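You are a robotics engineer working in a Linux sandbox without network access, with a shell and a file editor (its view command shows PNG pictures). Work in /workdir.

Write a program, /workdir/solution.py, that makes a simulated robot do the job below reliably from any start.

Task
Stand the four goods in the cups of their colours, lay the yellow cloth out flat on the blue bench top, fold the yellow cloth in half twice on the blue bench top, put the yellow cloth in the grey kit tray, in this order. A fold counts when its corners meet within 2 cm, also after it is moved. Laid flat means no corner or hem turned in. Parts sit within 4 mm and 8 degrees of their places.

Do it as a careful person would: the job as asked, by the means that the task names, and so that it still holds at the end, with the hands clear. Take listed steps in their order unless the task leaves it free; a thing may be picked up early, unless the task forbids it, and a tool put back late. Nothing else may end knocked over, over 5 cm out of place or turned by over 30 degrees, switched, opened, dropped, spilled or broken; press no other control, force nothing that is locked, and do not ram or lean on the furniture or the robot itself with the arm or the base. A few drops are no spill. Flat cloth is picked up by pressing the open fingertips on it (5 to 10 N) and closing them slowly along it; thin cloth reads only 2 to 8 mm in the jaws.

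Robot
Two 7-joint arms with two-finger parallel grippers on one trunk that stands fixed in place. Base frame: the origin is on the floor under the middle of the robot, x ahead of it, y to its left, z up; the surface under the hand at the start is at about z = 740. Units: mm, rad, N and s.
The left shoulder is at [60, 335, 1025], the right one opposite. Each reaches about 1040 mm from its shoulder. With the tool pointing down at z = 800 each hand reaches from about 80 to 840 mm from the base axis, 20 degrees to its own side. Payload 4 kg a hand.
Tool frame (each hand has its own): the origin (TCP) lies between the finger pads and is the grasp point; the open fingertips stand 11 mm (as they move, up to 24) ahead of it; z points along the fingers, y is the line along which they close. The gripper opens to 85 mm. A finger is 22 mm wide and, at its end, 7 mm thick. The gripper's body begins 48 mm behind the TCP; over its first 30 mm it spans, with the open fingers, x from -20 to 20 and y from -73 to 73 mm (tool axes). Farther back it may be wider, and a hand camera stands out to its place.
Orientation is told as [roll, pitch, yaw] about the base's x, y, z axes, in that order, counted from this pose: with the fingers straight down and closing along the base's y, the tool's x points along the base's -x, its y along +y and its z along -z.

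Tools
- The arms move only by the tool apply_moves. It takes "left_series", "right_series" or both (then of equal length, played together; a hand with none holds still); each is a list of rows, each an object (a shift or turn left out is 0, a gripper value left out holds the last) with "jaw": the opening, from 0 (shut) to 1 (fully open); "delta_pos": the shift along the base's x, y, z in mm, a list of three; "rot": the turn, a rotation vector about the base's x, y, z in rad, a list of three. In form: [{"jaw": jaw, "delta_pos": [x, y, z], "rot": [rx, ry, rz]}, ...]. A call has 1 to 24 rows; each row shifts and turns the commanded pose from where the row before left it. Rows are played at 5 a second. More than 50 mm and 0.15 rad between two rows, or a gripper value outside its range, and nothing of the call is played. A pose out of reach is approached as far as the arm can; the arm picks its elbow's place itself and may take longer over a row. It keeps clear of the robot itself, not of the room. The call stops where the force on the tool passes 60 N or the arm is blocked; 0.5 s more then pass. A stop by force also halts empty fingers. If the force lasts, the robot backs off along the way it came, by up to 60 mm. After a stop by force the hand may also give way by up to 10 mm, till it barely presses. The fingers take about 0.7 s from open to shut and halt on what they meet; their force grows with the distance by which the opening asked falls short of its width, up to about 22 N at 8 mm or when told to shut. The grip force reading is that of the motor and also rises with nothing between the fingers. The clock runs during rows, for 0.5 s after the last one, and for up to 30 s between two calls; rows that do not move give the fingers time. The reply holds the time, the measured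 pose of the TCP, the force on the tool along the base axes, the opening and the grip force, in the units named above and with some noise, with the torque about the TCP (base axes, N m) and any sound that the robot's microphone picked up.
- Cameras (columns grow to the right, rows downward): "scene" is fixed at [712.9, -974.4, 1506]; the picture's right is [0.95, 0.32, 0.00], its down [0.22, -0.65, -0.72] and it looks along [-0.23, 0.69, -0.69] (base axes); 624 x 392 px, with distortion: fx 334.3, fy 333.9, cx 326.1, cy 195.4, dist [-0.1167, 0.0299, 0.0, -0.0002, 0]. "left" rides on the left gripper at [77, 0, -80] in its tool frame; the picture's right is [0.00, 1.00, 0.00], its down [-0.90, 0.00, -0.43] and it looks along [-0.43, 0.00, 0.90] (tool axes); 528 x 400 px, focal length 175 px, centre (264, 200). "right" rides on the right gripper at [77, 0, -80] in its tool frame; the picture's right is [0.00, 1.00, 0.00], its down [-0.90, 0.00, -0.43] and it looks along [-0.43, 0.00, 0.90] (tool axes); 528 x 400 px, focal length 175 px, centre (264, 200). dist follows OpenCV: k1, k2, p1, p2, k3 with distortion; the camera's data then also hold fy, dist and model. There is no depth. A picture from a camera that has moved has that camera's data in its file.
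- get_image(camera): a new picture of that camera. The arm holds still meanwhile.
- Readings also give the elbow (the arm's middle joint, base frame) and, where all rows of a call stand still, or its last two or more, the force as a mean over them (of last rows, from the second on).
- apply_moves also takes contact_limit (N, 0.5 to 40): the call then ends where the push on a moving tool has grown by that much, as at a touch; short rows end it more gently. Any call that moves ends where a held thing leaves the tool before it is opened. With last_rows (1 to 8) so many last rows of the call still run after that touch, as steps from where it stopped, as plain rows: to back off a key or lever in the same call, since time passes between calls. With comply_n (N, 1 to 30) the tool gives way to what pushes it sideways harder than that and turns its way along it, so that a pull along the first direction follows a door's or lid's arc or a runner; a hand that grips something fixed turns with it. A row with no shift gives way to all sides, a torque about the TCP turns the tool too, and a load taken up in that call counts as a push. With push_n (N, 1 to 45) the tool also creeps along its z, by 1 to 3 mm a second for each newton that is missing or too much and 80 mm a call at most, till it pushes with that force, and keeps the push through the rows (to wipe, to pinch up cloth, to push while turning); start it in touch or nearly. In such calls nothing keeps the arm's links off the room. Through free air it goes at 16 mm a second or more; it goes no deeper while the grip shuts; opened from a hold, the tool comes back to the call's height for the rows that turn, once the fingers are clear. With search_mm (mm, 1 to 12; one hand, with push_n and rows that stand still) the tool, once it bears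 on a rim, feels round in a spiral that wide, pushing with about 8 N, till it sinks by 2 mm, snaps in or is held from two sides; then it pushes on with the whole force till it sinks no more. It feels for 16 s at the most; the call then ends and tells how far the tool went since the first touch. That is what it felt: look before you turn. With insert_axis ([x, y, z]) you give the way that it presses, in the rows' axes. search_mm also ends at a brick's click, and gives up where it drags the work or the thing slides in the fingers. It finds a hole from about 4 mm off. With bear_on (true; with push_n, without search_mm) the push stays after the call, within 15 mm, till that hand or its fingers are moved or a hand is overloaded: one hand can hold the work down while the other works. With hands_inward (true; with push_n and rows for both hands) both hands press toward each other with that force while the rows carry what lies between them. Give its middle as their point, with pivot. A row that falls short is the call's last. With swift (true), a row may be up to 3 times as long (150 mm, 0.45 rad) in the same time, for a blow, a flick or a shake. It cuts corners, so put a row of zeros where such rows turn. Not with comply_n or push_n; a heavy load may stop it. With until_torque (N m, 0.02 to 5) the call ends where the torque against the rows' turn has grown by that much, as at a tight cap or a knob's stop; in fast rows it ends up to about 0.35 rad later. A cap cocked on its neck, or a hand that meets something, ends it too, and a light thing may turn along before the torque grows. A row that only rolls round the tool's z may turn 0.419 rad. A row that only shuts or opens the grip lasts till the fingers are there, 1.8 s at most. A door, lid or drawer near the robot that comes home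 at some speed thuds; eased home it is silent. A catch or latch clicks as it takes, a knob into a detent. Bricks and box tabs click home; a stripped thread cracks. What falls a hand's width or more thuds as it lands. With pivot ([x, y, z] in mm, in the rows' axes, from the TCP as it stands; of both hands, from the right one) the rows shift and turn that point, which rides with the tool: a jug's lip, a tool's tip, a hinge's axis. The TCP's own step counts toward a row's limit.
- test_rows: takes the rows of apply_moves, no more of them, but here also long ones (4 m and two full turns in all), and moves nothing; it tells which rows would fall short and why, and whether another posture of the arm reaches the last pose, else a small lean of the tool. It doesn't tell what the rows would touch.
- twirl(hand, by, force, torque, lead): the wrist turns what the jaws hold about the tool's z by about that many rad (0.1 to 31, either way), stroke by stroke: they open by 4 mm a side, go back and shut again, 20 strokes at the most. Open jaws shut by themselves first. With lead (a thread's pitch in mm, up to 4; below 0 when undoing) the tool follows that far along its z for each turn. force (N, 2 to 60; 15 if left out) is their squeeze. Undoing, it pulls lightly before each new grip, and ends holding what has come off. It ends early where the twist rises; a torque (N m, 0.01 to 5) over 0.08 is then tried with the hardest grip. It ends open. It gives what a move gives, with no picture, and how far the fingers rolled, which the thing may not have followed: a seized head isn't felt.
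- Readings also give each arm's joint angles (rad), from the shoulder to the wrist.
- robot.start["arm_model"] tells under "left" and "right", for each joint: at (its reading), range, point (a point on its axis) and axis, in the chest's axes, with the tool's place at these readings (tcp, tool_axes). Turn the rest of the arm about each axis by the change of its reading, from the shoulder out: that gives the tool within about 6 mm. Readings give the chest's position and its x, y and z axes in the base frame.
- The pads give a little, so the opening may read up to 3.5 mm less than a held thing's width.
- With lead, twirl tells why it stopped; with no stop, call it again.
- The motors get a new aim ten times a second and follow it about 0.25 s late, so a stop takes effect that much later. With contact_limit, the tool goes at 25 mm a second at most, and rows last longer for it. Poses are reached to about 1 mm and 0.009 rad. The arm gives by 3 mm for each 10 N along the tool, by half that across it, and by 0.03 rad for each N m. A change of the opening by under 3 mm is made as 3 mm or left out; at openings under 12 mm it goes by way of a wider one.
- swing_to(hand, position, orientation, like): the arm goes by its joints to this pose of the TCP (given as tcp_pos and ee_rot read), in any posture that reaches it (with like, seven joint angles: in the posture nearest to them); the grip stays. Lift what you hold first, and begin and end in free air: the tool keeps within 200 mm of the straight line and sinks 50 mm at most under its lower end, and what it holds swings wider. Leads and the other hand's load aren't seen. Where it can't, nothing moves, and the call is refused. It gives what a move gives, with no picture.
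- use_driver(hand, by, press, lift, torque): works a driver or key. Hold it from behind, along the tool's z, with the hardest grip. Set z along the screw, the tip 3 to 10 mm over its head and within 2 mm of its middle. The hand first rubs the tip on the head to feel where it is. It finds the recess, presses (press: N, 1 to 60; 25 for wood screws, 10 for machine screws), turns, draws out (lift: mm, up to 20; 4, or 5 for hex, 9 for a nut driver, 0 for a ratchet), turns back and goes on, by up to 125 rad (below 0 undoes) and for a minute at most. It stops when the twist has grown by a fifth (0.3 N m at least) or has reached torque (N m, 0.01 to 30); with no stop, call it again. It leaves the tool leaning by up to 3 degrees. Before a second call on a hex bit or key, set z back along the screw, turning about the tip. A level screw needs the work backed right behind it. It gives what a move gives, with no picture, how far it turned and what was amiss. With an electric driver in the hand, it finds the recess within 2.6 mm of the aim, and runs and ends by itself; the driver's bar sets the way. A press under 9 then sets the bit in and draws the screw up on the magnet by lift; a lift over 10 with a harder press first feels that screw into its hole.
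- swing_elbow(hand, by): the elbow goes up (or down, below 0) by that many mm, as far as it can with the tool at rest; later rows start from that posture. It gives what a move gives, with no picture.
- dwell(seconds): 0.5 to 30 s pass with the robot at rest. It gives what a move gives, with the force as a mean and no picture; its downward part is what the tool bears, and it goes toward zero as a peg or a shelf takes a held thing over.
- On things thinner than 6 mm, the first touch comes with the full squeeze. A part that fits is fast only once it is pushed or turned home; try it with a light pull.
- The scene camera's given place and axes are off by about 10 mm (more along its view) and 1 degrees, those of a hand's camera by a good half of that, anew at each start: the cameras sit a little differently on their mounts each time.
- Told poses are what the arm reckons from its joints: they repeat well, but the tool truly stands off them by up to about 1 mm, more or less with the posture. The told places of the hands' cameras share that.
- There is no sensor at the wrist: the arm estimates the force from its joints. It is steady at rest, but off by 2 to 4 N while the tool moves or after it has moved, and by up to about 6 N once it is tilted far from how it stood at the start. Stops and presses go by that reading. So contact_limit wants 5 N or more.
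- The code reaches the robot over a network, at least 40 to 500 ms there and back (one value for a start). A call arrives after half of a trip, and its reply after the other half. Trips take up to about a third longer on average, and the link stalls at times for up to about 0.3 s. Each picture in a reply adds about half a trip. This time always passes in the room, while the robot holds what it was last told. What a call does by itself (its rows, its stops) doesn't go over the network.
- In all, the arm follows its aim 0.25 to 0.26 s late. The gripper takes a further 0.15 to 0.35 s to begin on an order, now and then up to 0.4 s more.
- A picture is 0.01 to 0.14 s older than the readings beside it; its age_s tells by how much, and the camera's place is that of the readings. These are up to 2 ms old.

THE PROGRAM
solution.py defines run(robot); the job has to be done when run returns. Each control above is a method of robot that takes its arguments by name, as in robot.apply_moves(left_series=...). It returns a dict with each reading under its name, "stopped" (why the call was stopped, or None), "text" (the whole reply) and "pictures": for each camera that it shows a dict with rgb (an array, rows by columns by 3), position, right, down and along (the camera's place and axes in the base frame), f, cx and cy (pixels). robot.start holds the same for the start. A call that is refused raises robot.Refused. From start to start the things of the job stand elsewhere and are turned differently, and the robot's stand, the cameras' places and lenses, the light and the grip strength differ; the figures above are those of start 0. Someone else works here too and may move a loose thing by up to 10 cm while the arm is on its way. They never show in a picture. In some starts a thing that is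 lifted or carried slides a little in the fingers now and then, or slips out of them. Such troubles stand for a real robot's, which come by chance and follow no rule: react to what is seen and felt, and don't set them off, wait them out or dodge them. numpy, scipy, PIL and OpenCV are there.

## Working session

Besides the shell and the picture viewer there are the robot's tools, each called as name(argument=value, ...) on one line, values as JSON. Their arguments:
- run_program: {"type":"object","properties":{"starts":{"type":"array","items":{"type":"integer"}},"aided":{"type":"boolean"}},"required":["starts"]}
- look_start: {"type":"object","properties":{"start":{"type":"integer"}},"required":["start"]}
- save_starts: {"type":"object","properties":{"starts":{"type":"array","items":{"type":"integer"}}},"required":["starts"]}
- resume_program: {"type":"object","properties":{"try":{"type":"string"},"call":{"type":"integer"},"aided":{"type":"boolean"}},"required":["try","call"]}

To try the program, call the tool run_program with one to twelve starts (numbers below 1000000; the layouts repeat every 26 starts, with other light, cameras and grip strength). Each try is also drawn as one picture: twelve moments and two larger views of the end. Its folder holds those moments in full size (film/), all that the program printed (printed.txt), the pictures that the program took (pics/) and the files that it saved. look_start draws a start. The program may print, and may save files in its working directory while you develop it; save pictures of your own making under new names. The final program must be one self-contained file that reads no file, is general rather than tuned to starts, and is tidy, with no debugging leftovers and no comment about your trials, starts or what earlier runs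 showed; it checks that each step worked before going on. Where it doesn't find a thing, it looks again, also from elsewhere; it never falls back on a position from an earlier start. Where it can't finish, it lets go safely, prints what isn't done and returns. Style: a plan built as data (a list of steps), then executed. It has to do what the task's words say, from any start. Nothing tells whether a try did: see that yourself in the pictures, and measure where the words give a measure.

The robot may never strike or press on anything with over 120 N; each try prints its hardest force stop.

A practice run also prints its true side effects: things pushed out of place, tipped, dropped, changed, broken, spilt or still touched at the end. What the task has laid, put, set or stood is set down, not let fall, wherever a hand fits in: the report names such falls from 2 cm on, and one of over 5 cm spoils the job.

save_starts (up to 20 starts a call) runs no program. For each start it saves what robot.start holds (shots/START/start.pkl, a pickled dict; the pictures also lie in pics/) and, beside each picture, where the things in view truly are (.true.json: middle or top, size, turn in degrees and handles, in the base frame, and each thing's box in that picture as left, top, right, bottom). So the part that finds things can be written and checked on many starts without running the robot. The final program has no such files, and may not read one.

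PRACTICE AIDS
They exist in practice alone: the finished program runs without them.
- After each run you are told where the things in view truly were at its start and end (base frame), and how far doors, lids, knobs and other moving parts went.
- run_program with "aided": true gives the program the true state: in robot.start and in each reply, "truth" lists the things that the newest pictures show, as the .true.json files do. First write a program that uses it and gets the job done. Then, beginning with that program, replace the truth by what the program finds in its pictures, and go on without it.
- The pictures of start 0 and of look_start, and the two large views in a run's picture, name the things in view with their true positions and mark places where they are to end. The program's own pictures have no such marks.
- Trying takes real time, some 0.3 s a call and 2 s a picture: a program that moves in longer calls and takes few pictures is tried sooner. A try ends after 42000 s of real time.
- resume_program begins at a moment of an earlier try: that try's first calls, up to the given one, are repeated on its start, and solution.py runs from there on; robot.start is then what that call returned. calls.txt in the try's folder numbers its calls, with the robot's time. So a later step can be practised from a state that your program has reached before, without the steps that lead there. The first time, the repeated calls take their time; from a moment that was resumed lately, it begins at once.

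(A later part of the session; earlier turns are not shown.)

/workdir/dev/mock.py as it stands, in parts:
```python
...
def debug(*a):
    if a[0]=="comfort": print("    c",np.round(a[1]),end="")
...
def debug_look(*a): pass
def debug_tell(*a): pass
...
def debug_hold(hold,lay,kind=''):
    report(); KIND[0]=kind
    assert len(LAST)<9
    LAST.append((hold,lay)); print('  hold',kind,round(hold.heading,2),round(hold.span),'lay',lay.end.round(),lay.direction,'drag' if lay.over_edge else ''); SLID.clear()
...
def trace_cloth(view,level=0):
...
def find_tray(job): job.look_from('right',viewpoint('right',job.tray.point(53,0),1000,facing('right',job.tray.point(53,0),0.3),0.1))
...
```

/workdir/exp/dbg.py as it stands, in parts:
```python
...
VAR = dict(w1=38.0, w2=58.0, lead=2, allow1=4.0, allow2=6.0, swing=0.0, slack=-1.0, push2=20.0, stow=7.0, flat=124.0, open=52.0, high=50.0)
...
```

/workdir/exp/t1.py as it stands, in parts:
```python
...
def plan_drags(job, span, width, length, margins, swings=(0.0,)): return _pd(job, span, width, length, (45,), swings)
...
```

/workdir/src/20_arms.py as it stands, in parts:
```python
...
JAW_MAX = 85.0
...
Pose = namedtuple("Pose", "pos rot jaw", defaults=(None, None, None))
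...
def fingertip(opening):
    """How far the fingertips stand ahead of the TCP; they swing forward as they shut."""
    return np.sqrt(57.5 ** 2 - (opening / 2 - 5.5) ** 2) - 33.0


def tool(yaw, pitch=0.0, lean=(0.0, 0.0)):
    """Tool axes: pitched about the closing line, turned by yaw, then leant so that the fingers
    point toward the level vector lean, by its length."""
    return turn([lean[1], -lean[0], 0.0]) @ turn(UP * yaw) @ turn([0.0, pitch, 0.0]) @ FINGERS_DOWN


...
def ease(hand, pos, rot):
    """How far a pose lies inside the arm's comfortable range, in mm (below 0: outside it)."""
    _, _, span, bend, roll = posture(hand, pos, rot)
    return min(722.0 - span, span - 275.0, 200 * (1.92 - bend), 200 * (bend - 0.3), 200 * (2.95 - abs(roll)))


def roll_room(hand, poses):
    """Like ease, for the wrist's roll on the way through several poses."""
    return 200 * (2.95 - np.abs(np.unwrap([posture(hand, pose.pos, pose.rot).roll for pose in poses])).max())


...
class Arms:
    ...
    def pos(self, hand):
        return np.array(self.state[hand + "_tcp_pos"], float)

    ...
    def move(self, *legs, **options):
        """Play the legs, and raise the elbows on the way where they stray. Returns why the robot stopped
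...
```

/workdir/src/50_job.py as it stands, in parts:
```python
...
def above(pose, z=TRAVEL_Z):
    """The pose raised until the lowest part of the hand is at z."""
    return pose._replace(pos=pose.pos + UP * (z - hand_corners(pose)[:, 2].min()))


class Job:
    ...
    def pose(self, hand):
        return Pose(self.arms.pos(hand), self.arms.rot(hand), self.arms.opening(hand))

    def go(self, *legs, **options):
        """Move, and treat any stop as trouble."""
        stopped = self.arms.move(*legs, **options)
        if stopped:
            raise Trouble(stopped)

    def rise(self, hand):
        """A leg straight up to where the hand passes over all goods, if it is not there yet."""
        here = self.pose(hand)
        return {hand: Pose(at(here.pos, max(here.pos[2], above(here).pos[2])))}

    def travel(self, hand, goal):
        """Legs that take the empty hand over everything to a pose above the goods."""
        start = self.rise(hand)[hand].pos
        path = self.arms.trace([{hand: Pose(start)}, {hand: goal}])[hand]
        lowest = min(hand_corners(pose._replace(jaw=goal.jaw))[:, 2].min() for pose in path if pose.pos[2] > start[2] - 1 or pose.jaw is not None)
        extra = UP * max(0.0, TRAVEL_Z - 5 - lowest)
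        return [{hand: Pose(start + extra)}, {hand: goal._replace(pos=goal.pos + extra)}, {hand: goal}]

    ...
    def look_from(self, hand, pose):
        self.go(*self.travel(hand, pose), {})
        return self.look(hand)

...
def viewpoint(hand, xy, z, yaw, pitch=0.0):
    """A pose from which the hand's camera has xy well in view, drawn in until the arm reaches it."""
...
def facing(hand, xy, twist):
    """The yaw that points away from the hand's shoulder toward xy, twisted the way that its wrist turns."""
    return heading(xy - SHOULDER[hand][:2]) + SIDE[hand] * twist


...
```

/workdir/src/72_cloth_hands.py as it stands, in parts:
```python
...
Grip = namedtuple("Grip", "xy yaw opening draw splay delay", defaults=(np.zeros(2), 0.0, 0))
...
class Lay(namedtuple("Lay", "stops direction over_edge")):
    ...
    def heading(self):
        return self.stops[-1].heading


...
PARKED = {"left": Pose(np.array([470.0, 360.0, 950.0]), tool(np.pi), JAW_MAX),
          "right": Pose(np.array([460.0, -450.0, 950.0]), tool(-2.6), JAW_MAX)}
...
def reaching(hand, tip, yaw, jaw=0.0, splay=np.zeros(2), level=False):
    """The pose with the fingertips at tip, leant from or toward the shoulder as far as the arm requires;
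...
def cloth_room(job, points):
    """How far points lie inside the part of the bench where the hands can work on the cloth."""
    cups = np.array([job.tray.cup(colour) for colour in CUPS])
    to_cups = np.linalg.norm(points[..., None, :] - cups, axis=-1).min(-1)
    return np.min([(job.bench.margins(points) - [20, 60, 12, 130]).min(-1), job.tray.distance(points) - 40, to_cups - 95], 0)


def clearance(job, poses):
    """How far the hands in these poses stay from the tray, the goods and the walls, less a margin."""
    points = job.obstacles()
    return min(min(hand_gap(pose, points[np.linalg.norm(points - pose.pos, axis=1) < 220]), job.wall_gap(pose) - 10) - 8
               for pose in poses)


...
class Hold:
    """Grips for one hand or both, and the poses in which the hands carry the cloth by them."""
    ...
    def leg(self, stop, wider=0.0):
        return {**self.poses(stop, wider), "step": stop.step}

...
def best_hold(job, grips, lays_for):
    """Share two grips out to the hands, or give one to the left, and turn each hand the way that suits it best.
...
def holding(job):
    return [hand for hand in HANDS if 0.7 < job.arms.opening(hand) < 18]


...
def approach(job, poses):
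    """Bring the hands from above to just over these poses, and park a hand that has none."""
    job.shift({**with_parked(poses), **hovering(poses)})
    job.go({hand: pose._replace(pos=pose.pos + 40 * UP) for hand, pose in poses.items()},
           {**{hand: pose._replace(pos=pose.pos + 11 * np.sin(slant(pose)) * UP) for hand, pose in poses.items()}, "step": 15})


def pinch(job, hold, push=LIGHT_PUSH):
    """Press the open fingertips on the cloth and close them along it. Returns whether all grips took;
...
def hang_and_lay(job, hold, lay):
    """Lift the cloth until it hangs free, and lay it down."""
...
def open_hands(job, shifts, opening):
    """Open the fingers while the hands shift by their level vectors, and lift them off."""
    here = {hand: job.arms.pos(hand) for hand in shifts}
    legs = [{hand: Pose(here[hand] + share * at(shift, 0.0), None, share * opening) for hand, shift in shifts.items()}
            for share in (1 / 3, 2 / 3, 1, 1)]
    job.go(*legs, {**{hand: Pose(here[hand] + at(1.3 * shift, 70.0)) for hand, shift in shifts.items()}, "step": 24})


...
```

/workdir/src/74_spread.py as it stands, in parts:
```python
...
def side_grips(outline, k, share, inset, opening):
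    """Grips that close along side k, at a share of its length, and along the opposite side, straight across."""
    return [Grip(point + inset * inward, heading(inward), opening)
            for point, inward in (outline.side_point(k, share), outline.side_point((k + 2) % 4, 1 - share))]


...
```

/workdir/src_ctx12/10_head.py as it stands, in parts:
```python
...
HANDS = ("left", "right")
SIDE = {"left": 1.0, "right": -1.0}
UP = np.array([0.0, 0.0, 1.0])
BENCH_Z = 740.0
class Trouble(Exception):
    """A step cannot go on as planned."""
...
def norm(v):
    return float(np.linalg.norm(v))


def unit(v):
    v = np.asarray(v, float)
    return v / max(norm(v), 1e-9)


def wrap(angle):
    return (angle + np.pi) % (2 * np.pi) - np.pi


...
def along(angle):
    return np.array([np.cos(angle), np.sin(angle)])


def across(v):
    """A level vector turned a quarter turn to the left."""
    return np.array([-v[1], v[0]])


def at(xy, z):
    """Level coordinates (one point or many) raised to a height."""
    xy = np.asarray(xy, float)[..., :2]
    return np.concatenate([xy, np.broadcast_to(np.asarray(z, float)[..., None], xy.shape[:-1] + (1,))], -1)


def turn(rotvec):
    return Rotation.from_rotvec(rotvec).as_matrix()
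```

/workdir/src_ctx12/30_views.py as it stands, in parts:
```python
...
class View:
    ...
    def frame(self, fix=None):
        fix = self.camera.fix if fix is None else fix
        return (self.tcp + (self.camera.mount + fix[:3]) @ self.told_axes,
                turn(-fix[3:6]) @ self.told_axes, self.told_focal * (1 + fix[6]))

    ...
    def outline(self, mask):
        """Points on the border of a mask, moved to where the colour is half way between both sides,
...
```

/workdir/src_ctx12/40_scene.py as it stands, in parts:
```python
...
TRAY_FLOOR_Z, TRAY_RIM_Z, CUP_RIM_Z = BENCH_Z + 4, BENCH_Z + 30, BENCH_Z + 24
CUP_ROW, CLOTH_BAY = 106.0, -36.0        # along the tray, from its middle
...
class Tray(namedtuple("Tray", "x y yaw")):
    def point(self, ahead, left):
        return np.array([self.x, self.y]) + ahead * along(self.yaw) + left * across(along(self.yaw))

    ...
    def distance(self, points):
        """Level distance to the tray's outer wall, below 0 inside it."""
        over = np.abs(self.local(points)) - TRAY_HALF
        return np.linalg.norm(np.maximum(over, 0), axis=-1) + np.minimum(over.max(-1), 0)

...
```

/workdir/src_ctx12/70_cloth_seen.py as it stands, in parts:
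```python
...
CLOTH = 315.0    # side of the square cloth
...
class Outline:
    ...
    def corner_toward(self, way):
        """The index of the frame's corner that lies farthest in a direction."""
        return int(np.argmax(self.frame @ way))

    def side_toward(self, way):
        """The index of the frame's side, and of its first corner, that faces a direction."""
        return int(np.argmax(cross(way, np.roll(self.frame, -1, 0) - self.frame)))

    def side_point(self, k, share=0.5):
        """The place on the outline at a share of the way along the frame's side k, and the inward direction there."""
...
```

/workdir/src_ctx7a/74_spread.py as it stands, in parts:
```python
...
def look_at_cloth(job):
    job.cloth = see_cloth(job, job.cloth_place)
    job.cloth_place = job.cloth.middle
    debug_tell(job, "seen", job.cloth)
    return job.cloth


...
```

View /workdir/view/a.png

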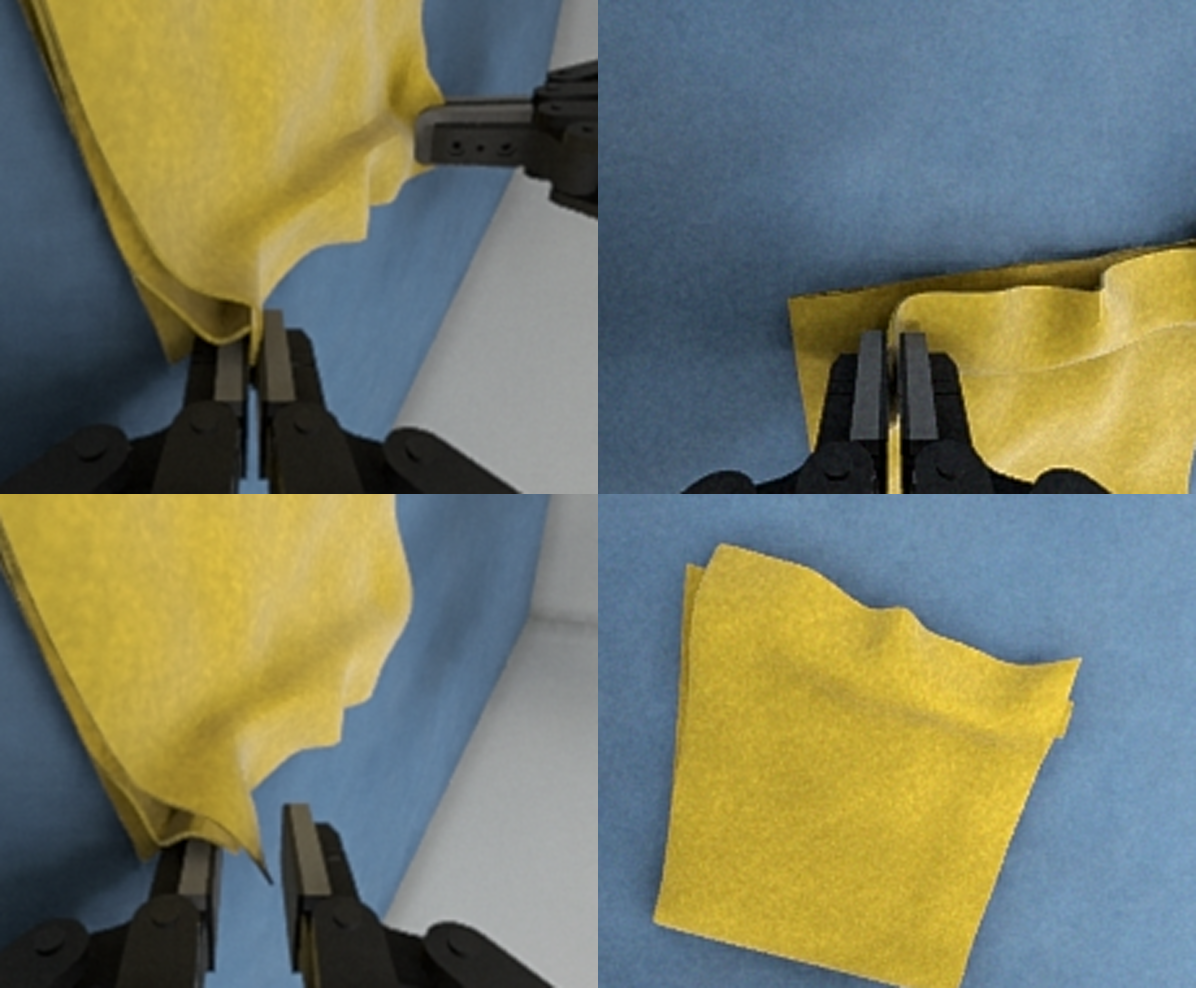

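```bash
cd /workdir; cp -r src src_ctx16; cat > src/76_fold.py <<'E'
# ---------------------------------------------------------------- folding the cloth and stowing it

# Both layers of the folded cloth are taken by their faces, at a corner that sticks out over the bench's near edge.
OVERHANG = 36.0    # how far that corner sticks out
SKEW = -0.26       # the cloth lies turned by this much, so that its other near corner stays on the bench
SLOPE = 0.9        # the right hand lies this far over, with its fingers pointing left
BITE = 22.0        # how deep the fingers take the cloth
# The way of the hands in the second fold: share of the distance, height, share of the half turn, slack between them.
ARCH = [(0.03, 22, 0.03, 3), (0.15, 65, 0.2, 8), (0.33, 102, 0.38, 12), (0.5, 115, 0.52, 12),
        (0.68, 102, 0.66, 12), (0.84, 68, 0.82, 8), (0.95, 32, 0.97, 4), (1.0, 14, 1.0, 2)]
# The way of the hand into the tray: distance from its end, height over the floor, share of the tilt for hanging.
DESCENT = [(215, 255, 1.0), (210, 205, 1.0), (150, 175, 1.0), (90, 125, 0.9), (40, 70, 0.6), (12, 30, 0.2), (0, 11, 0.0)]


class Sheet(namedtuple("Sheet", "near_open far_open far_crease near_crease")):
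    """The corners of folded cloth that lies with its last crease on the left."""

    @classmethod
    def seen(cls, job):
        side, axis = job.crease, -across(job.crease)
        return cls(*(job.cloth.frame[job.cloth.corner_toward(a * axis + b * side)] for a, b in ((-1, -1), (1, -1), (1, 1), (-1, 1))))

    @classmethod
    def planned(cls, job, y, length):
        corner, axis = np.array([job.bench.near - OVERHANG, y]), along(SKEW)
        return cls(*(corner + a * length * axis + b * CLOTH / 2 * across(axis) for a, b in ((0, 0), (1, 0), (1, 1), (0, 1))))

    @property
    def axis(self):
        return unit(self.far_open + self.far_crease - self.near_open - self.near_crease)

    @property
    def middle(self):
        return np.mean(self, 0)

    def bite(self, bench):
        """Where the tip of the finger under the overhanging corner belongs."""
        x = bench.near - 18
        return np.array([x, self.near_open[1] + (x - self.near_open[0]) * np.tan(heading(self.axis)) + BITE - 2])

    def crease_grip(self, bench):
        """One finger stands on the cloth while the other sweeps the crease up against it."""
        side = across(self.axis)
        back = max(14.0, (bench.near + 9 - self.near_crease[0]) / self.axis[0])
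        return Grip(self.near_crease + back * self.axis - 5 * side, heading(self.axis), 32.0, -16 * side)


def aslant(tip, jaw, yaw=np.pi, way=np.pi / 2, slope=SLOPE):
    """The pose with the fingers sloping down toward a heading, and the tip of the lower finger's pad at tip."""
    rot = tool(yaw, 0.0, slope * along(way))
    return Pose(tip + jaw / 2 * rot[:, 1] * np.sign(rot[2, 1]) - fingertip(jaw) * rot[:, 2], rot, jaw)


def has_size(outline, length, width, within):
    sides = np.sort(outline.sides)
    debug("size?", outline.spread, outline.sides, outline.corner_gaps, outline.raggedness)
    return np.abs(sides - [width, width, length, length]).max() < within


def fold_once(job):
    """Pinch the cloth at both ends of its middle line, so that it hangs in two equal halves, and lay it down like that.
    The half that comes to lie below has the longer way round the bend at the fingers, and gets an allowance for it."""
    sides = np.roll(job.cloth.frame, -1, 0) - job.cloth.frame
    opening = min(38.0 + 20 * job.missed_folds, 78.0)
    grips = side_grips(job.cloth, int(abs(sides[0, 1]) > abs(sides[1, 1])), 0.5, 12.0, opening)
    hold, lay, comfort = best_hold(job, grips, lambda hold: plan_drags(job, CLOTH, (CLOTH - opening) / 2 + 15, [15]))
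    if comfort < 0:
        raise Trouble("the cloth lies out of reach")
    hold = Hold({hand: grip._replace(xy=grip.xy + 2 * across(along(hold.heading))) for hand, grip in hold.grips.items()})
    debug_hold(hold, lay)
    if not pinch(job, hold):
        job.missed_folds += 1
        raise Trouble("the fingers missed the cloth")
    hold = Hold({hand: grip._replace(xy=job.arms.tip(hand)[:2]) for hand, grip in hold.grips.items()})
    hang_and_lay(job, hold, lay)
    open_hands(job, dict.fromkeys(HANDS, 28 * lay.direction), 50.0)
    job.go({hand: Pose(job.arms.pos(hand) + at(SIDE[hand] * 50 * along(lay.heading), 50.0)) for hand in HANDS})
    job.cloth_place, job.crease = lay.end - 55 * lay.direction, lay.direction
    look_at_cloth(job, "folded")
    if not has_size(job.cloth, CLOTH, CLOTH / 2, 25):
        raise Trouble("the fold is uneven")


def slide_cloth(job, goal, angle):
    """Press the open fingertips on the folded cloth and slide it, as it is, until its middle is at the goal
    and it has turned by the angle."""
    middle = job.cloth.middle
    options = [[hand] + [reaching(hand, at(xy, BENCH_Z + 7), heading(job.crease) + flip + by, JAW_MAX, level=True)
                         for xy, by in ((middle, 0), (goal, angle))] for hand in HANDS for flip in (0, np.pi)]
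    hand, first, last = max(options, key=lambda option: min(
        roll_room(option[0], option[1:]), 3 * clearance(job, option[1:]), 60 + 10 * SIDE[option[0]]) - 400 * sum(map(slant, option[1:])))
    approach(job, {hand: first})
    job.go({hand: Pose(), "rows": 6}, push_n=VAR["slide"])
    debug("slide from", job.arms.tip(hand))
    job.go({hand: Pose(last.pos + job.arms.pos(hand) - first.pos, last.rot), "step": 15}, {}, push_n=VAR["slide"])
    job.go({hand: Pose(job.arms.pos(hand) + 60 * UP)})
    job.cloth_place = goal
    look_at_cloth(job, "turned")
    job.crease = job.cloth.side_point(job.cloth.side_toward(-along(heading(job.crease) + 0.85 * angle)))[1]


def present_corner(job, length, comfort):
    """Slide the cloth until its open corner overhangs the bench's edge, at the place that the function comfort rates best."""
    goal = max((Sheet.planned(job, y, length) for y in np.arange(0.0, 220, 10)), key=comfort)
    for _ in range(7):
        sheet = Sheet.seen(job)
        angle, shift = wrap(SKEW - heading(sheet.axis)), goal.near_open - sheet.near_open
        debug("present", angle, shift, comfort(goal))
        if abs(angle) > 0.1 or abs(shift[1]) > 12:
            slide_cloth(job, goal.middle + [OVERHANG * (abs(angle) > 0.4), 0], np.clip(1.1 * angle, -1.7, 1.7))
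        elif abs(shift[0]) > 4:
            slide_cloth(job, job.cloth.middle + shift, 0.0)
        else:
            return sheet
    raise Trouble("the cloth could not be slid to the bench's edge")


def take_corner(job, sheet):
    """Pass the right hand's lower finger under the overhanging corner from the side, and shut the fingers on it."""
    tip = at(sheet.bite(job.bench), BENCH_Z)
    beside, before, under = (aslant(tip + [0, y, z], VAR["w"]) for y, z in ((-50, 30), (-50, -VAR["deep"]), (-3, -VAR["deep"])))
    job.go(*job.travel("right", above(beside)), {"right": beside}, {"right": before, "step": 15}, {"right": under, "step": 12},
           *({"right": aslant(tip + 2 * UP, jaw), "step": 8} for jaw in np.linspace(VAR["w"], 0.0, 5)), {"rows": 4})
    debug_look(job, "right", "taken")
    if "right" not in holding(job):
        raise Trouble("the fingers missed the corner")


def leave_corner(job, rise):
    """Open the right hand without moving its lower finger, and draw that finger out, level or rising by the rise."""
    rot = job.arms.rot("right")
    here, back = job.arms.pos("right") + 7 * rot[:, 1] * np.sign(rot[2, 1]), -unit(rot[:2, 2])
    debug_look(job, "right", "down")
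    job.go({"right": Pose(here, None, job.arms.opening("right") + 14)}, {"rows": 3})
    job.arms.move({"right": Pose(here + at((30 - 0.4 * rise) * back, rise)), "step": 10})
    job.go({"right": Pose(here + at(35 * back, 90.0))})


def arch_legs(job, sheet, starts):
    """The legs on which the hands take the near corners from these places over to the far ones, turning them upside down."""
    side, skew = across(sheet.axis), heading(sheet.axis)
    trips = {}
    for hand, (near, far) in zip(HANDS, ((sheet.near_crease, sheet.far_crease), (sheet.near_open, sheet.far_open))):
        trips[hand] = (near + far - 2 * starts[hand]) @ unit(far - near) * unit(far - near)
    legs = []
    for share, height, turned, slack in ARCH:
        slack *= VAR["slack"]
        left, right = (at(starts[hand] + share * trips[hand] - SIDE[hand] * slack / 2 * side, BENCH_Z + height) for hand in HANDS)
        legs.append({"left": reaching("left", left + 2 * UP, skew + turned * np.pi, 0.0, -VAR["splay"] * min(3 * share, 1) * side),
                     "right": aslant(right, 0.0, np.pi - turned * (np.pi - 2 * skew), np.pi / 2 + 2 * turned * skew), "step": 20})
    return legs


def corner_comfort(job, sheet):
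    """How well the right hand can take the overhanging corner; of good places, those nearer to the tray are better."""
    poses = [aslant(at(sheet.bite(job.bench) + [0, y], BENCH_Z), 50.0) for y in (-50, 0)]
    room = cloth_room(job, np.array(sheet) + [OVERHANG + 20, 0]).min()
    return min(40.0, 3 * room, 3 * clearance(job, poses), *(ease("right", pose.pos, pose.rot) for pose in poses)) - 0.02 * sheet.near_open[1]


def arch_comfort(job, sheet):
    grip = sheet.crease_grip(job.bench)
    legs = arch_legs(job, sheet, {"left": grip.xy + grip.draw, "right": sheet.bite(job.bench)})
    poses = [leg[hand] for leg in legs[-3:] for hand in HANDS]
    return min(corner_comfort(job, sheet), 3 * clearance(job, poses), *(ease(hand, *leg[hand][:2]) + 30 for leg in legs for hand in HANDS))


def fold_again(job):
    """Take both near corners, carry them over and lay them on the far ones."""
    sheet = present_corner(job, CLOTH, lambda sheet: arch_comfort(job, sheet))
    side = across(sheet.axis)
    if not pinch(job, Hold({"left": sheet.crease_grip(job.bench)})):
        raise Trouble("the fingers missed the crease")
    take_corner(job, sheet)
    job.go(*arch_legs(job, sheet, {hand: job.arms.tip(hand)[:2] for hand in HANDS}), {})
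    if len(holding(job)) < 2:
        raise Trouble("the cloth slipped out of the fingers")
    debug_look(job, "left", "down")
    open_hands(job, {"left": VAR["flop"] * side}, 36.0)
    leave_corner(job, 3.0)
    job.cloth_place, job.crease = sheet.middle + CLOTH / 4 * sheet.axis, -sheet.axis
    look_at_cloth(job, "folded")
    if not has_size(job.cloth, CLOTH / 2, CLOTH / 2, 25):
        raise Trouble("the fold is uneven")


def stow_legs(job, sheet, yaw):
    """The legs on which the right hand lifts the folded cloth by its corner and lays it in the tray with its axis at the yaw."""
    tip, by = sheet.bite(job.bench), yaw - heading(sheet.axis)
    diagonal, length = unit(sheet.far_crease - tip), norm(sheet.far_crease - tip)
    around = turn(by * UP)[:2, :2]
    end = job.tray.point(CLOTH_BAY, 0) + around @ (tip - sheet.middle + [0, 8])
    legs = []
    for xy, height, tilt, turned, slope in [(tip + ahead * diagonal, BENCH_Z + height, tilt, 0, slope) for ahead, height, tilt, slope in
                                            ((15, 40, 0.2, SLOPE), (70, 130, 0.8, 0.75), (130, length + 60, 1, VAR["tray"]))] + [
            (end + back * length / 195 * around @ diagonal, TRAY_FLOOR_Z + height, tilt, by, VAR["tray"]) for back, height, tilt in DESCENT]:
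        rot = turn(VAR["tilt"] * tilt * at(across(along(heading(diagonal) + turned)), 0.0)) @ aslant(np.zeros(3), 0.0, np.pi + turned, np.pi / 2 + turned, slope).rot
        legs.append({"right": Pose(at(xy, height) - fingertip(0.0) * rot[:, 2], rot, 0.0), "step": 25})
    return legs


def stow_comfort(job, legs):
    poses = [leg["right"] for leg in legs]
    return min(roll_room("right", poses), 3 * clearance(job, poses[3:]) + 30, *(ease("right", pose.pos, pose.rot) for pose in poses))


def stow_cloth(job):
    """Take the folded cloth by its four corners together, lift it and lay it in the tray's bay."""
    job.go({"left": PARKED["left"]})
    find_tray(job)
    sheet = present_corner(job, CLOTH / 2, lambda sheet: corner_comfort(job, sheet))
    quarter = job.tray.yaw - np.pi / 2 * np.round(job.tray.yaw / (np.pi / 2))
    legs = max((stow_legs(job, sheet, quarter + k * np.pi / 2) for k in (0, -1, 1, 2)), key=lambda legs: min(stow_comfort(job, legs), 0))
    debug("stow comfort", stow_comfort(job, legs))
    job.shift(PARKED)
    take_corner(job, sheet)
    job.go(*legs[:4], {"rows": 3})
    debug_look(job, "right left", "hanging")
    if "right" not in holding(job):
        raise Trouble("the cloth slipped out of the fingers")
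    job.go(*legs[4:], {})
    leave_corner(job, 28.0)
    bay = job.tray.point(CLOTH_BAY, 0)
    view = job.look_from("right", viewpoint("right", bay, 930.0, facing("right", bay, 0.5)))
    job.cloth, _ = trace_cloth(view, TRAY_FLOOR_Z + 5)
    debug_tell(job, "stowed", job.cloth)
    if not job.cloth or job.tray.distance(job.cloth.points).max() > 0:
        raise Trouble("the cloth is not all in the tray")
    job.cloth_place = job.cloth.middle
    if not has_size(job.cloth, CLOTH / 2, CLOTH / 2, 25):
        raise Trouble("the folds have shifted")
E
grep -n "plan_drags\|FIRM_PUSH\|LIGHT_PUSH\|slack\|delay\|debug_look\|CARRIER =" src/7[234]*.py src/6*.py | cut -c1-170; cat src/74_spread.py
```

```text
src/72_cloth_hands.py:4:# The hand leans away from the other one by the splay, and begins to close after so many rows of delay.
src/72_cloth_hands.py:5:Grip = namedtuple("Grip", "xy yaw opening draw splay delay", defaults=(np.zeros(2), 0.0, 0))
src/72_cloth_hands.py:25:LIGHT_PUSH, FIRM_PUSH = 7.0, 20.0    # newtons: the first takes the top layer alone, the second those below it too
src/72_cloth_hands.py:43:        slack = min(714 - arm.span, arm.span - 290, 200 * (1.88 - arm.bend), 200 * (arm.bend - 0.33))
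src/72_cloth_hands.py:44:        if slack > 0:
src/72_cloth_hands.py:46:        poses.append((slack - 20 * lean, pose))
src/72_cloth_hands.py:127:def plan_drags(job, span, width, length, margins, swings=(0.0,)):
src/72_cloth_hands.py:147:        self.grips, self.slack = grips, 0.0
src/72_cloth_hands.py:154:        reach = (self.span + self.slack + wider) / 2 * along(stop.heading)
src/72_cloth_hands.py:223:def pinch(job, hold, push=LIGHT_PUSH):
src/72_cloth_hands.py:229:    shares = [{hand: np.clip((row - grip.delay) / rows, 0, 1) for hand, grip in grips.items()}
src/72_cloth_hands.py:230:              for row in range(rows + 3 + max(grip.delay for grip in grips.values()))]
src/72_cloth_hands.py:231:    if push > LIGHT_PUSH:
src/72_cloth_hands.py:246:    legs = [hold.leg(Stop(hold.middle, 27, hold.heading), -hold.slack)]
src/72_cloth_hands.py:250:        legs.append(hold.leg(stop, (share - 1) * hold.slack))
src/72_cloth_hands.py:254:        debug_look(job, hold, "hanging")
src/74_spread.py:69:        drags = plan_drags(job, hold.span, width, 305.0, (60, 35)) if may_drag else []
src/74_spread.py:97:            lift.hold.slack = np.clip(CLOTH - 8 - norm(outline.points[first] - outline.points[second]), 0, 14)
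src/60_goods.py:3:CARRIER = "right"
# ---------------------------------------------------------------- spreading the cloth

# One lift and lay: by a "tip" alone, by the two ends of the "length", or by the corners of an "edge";
# a "turn" is a lift by two opposite sides after which the cloth is laid the other side up.
Lift = namedtuple("Lift", "kind hold lay")


def tip_grip(outline, index, opening=48.0):
    """A grip that closes across a tip of the outline."""
    tip = outline.points[index]
    flanks = outline.points[(index + np.r_[-22:-8, 9:23]) % len(outline.points)]
    inward = unit(flanks.mean(0) - tip)
    return Grip(tip + 26 * inward, heading(inward), opening)


def flank_grip(outline, index, partner, opening):
    """A grip on the edge beside a tip, on the side that lies farther from the line to the partner tip."""
    points = outline.points
    flanks = [points[(index + way * np.array([26, 36, 46])) % len(points)][::way] for way in (1, -1)]
    axis = unit(points[partner] - points[index])
    before, place, after = max(flanks, key=lambda flank: abs(cross(axis, flank[1] - points[index])))
    inward = across(unit(after - before))
    return Grip(place + 12 * inward, heading(inward), opening)


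def corner_grip(outline, index, partner, opening):
    """A grip at a corner that closes along the edge toward the partner corner, with the inner finger at rest."""
    if outline.angles(50.0)[index] < 1.2:
        return tip_grip(outline, index)
    corner = outline.points[index]
    edge = unit(outline.points[partner] - corner)
    inward = across(edge) * np.sign(cross(edge, outline.middle - corner))
    xy = corner + edge * (opening / 2 + 5) + 11 * inward
    for _ in range(20):
        inner, outer = (outline.depth(xy + side * opening / 2 * edge) for side in (1, -1))
        if inner < 8:
            xy = xy + 1.5 * inward
        elif outer < 4:
            xy = xy + 1.5 * edge
    return Grip(xy, heading(inward), opening, opening / 2 * edge)


def edge_pairs(outline, last):
    """Pairs of corners, as (cost, first, second), ordered by how much they look like the ends of one of the
    cloth's own edges. What trailed in the last lay hung lowest, so it is a true corner."""
    points, angles = outline.points, outline.angles(30.0)
    ahead = points @ last.lay.direction if last else np.zeros(len(points))
    ahead = (ahead - ahead.min()) / (200 if outline.spread > 0.92 else 15)
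    pairs = []
    for first, second in itertools.permutations(outline.corners, 2):
        chord = points[second] - points[first]
        offsets = cross(outline.between(first, second) - points[first], unit(chord))
        if 210 < norm(chord) < 345 and offsets.max() < 70:
            cost = max(CLOTH - 5 - norm(chord), 3 * (norm(chord) - CLOTH - 8), 0) / 25
            cost += offsets.max() / 12 - offsets.min() / 25 + ahead[[first, second]].min()
            bluntness = np.maximum(np.abs(angles[[first, second]] - np.pi / 2) - 0.2, 0).sum()
            pairs.append((cost + bluntness * (2 if outline.spread > 0.6 else 1), first, second))
    return sorted(pairs)


def lift_by_two(job, kind, grips):
    """The lift by two grips, laid sideways on, or None if the arms cannot make it."""
    def lays_for(hold):
        body = cross(along(hold.heading), job.cloth.middle - hold.middle)
        signs = [np.sign(body) * (1 if kind == "turn" else -1)] if abs(body) > 40 else [1, -1]
        length = 230.0 if kind == "turn" else 295 * min(1.0, 295 / hold.span)
        width, angles = max(hold.span, CLOTH), np.pi / 2 + np.array([0, 0.3, -0.3])
        may_drag = kind == "edge" and job.cloth.spread > 0.8 and -1 in signs
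        drags = plan_drags(job, hold.span, width, 305.0, (60, 35)) if may_drag else []
        return drags + plan_landings(job, angles, hold.span, width, length, [460, 400, 340], signs)

    hold, lay, comfort = best_hold(job, grips, lays_for)
    debug("comfort", comfort)
    return Lift(kind, hold, lay) if comfort > 0 and hold.span > 165 else None


def side_grips(outline, k, share, inset, opening):
    """Grips that close along side k, at a share of its length, and along the opposite side, straight across."""
    return [Grip(point + inset * inward, heading(inward), opening)
            for point, inward in (outline.side_point(k, share), outline.side_point((k + 2) % 4, 1 - share))]


def lift_to_turn(job, way, opening):
    """The lift that turns the cloth over. It leaves a wide flap with the corner that lies in this direction on top."""
    k = job.cloth.corner_toward(way)
    options = sorted([(k, 0.22), ((k - 1) % 4, 0.78)], key=lambda side: abs(job.cloth.side_point(*side)[1][0]))
    return next(filter(None, (lift_by_two(job, "turn", side_grips(job.cloth, *side, 12.0, opening)) for side in options)), None)


def lift_by_edge(job, last, limit, opening):
    outline = job.cloth
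    for cost, first, second in edge_pairs(outline, last)[:4]:
        debug("pair", cost, outline.points[first].round(), outline.points[second].round())
        grips = [corner_grip(outline, first, second, opening), corner_grip(outline, second, first, opening)]
        lift = cost < limit and lift_by_two(job, "edge", grips)
        if lift:
            lift.hold.slack = np.clip(CLOTH - 8 - norm(outline.points[first] - outline.points[second]), 0, 14)
            return lift
    return None


def lift_by_length(job, last, opening):
    """One grip is taken beside the blunter end, so that the two free corners do not come to lie on each other."""
    outline, points = job.cloth, job.cloth.points
    distances = np.linalg.norm(points[:, None] - points, axis=2)
    ends = np.unravel_index(distances.argmax(), distances.shape)
    if distances.max() < 290:
        return None
    if last.kind == "tip":
        sharp, blunt = sorted(ends, key=lambda end: -points[end] @ last.lay.direction)
    else:
        sharp, blunt = sorted(ends, key=lambda end: outline.angles(60.0)[end])
    second = flank_grip(outline, blunt, sharp, opening) if distances.max() > 350 else tip_grip(outline, blunt)
    return lift_by_two(job, "length", [tip_grip(outline, sharp), second])


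def lift_by_tip(job, last, opening, skip):
    """The lift by the tip that trailed last, else by another one, else by a place within the outline,
    leaving out so many that have failed."""
    outline = job.cloth
    merits = np.linalg.norm(outline.points - outline.middle, axis=1) - 12 * outline.angles(24.0)
    if last:
        merits -= outline.points @ last.lay.direction
    tips = sorted({*outline.corners, merits.argmax()}, key=lambda index: -merits[index])
    grips = [tip_grip(outline, index, opening) for index in tips[:4]]
    grips += [Grip((point + outline.middle) / 2, yaw, opening)
              for point in [outline.middle, *outline.points[tips[:4]]] for yaw in job.tray.yaw + np.array([0, np.pi / 2])]
    lays = plan_landings(job, [0.0, -0.5], 0.0, 220, 410.0, [490, 450, 410], [1])
    holds = (best_hold(job, [grip], lambda _: lays) for grip in grips if outline.depth(grip.xy) > 0)
    lifts = list(itertools.islice((Lift("tip", hold, lay) for hold, lay, comfort in holds if comfort > -5), skip + 1))
    if not lifts:
        raise Trouble("the cloth lies out of reach")
    return lifts[skip % len(lifts)]


def next_lift(job, history, misses, blunt):
    """Choose how to lift the cloth next. Hung from one tip, it shows a true corner; hung by its length, a second
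    one next to it; hung by these two, it opens. A narrow grip takes the top layer alone but may miss."""
    spread, last, kinds = job.cloth.spread, (history or [None])[-1], [lift.kind for lift in history]
    opening = (44.0 if spread > 0.85 else 40.0 if spread > 0.56 else 36.0) + 5 * min(misses, 4)
    lift = blunt and lift_to_turn(job, blunt[0], opening)
    if spread > 0.8 or spread > 0.56 and kinds[-6:] != ["edge"] * 6 or kinds[-1:] == ["length"]:
        lift = lift or lift_by_edge(job, last, 9.0, opening)
    elif kinds[-1:] != ["edge"]:
        lift = lift_by_edge(job, last, 1.2, opening)
    # Where the first rounds have not opened the cloth, it is hung from two tips in turn.
    second_tip = kinds.count("tip") > 2 and kinds[-1] == "tip" != kinds[-2]
    if not lift and kinds[-1:] != ["length"] and "tip" in kinds[-3:] and not second_tip:
        lift = lift_by_length(job, last, opening)
    return lift or lift_by_tip(job, last, (40.0 if kinds.count("tip") > 1 else 48.0) + 6 * min(misses, 5), misses // 2)


def spread_cloth(job):
    """Lift and lay the cloth, each time by better corners, and smooth it until it lies flat and ready to fold."""
    history, misses = [], 0
    for _ in range(40):
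        try:
            look_at_cloth(job)
            last = history[-1] if history else None
            blunt = None if last and last.kind == "turn" else smooth_cloth(job, last.lay.direction if last else along(0.0))
            if blunt == [] and plan_first_fold(job):
                return
            lift = next_lift(job, history, misses, blunt)
            debug_hold(lift.hold, lift.lay, lift.kind)
            if not pinch(job, lift.hold):
                misses += 1
                continue
            hang_and_lay(job, lift.hold, lift.lay)
            open_hands(job, {hand: SIDE[hand] * norm(grip.draw) * along(lift.lay.heading)
                             for hand, grip in lift.hold.grips.items()}, 56.0)
            history, misses = history + [lift], 0
            job.cloth_place = lift.lay.end - (205 if lift.kind == "tip" else 140) * lift.lay.direction
        except Trouble as trouble:
            note(f"The cloth needs another try: {trouble}.")
            free_hands(job)
            history, misses = [], misses + 1
            if misses > 7:
                break
    raise Trouble("the cloth does not lie flat")
```

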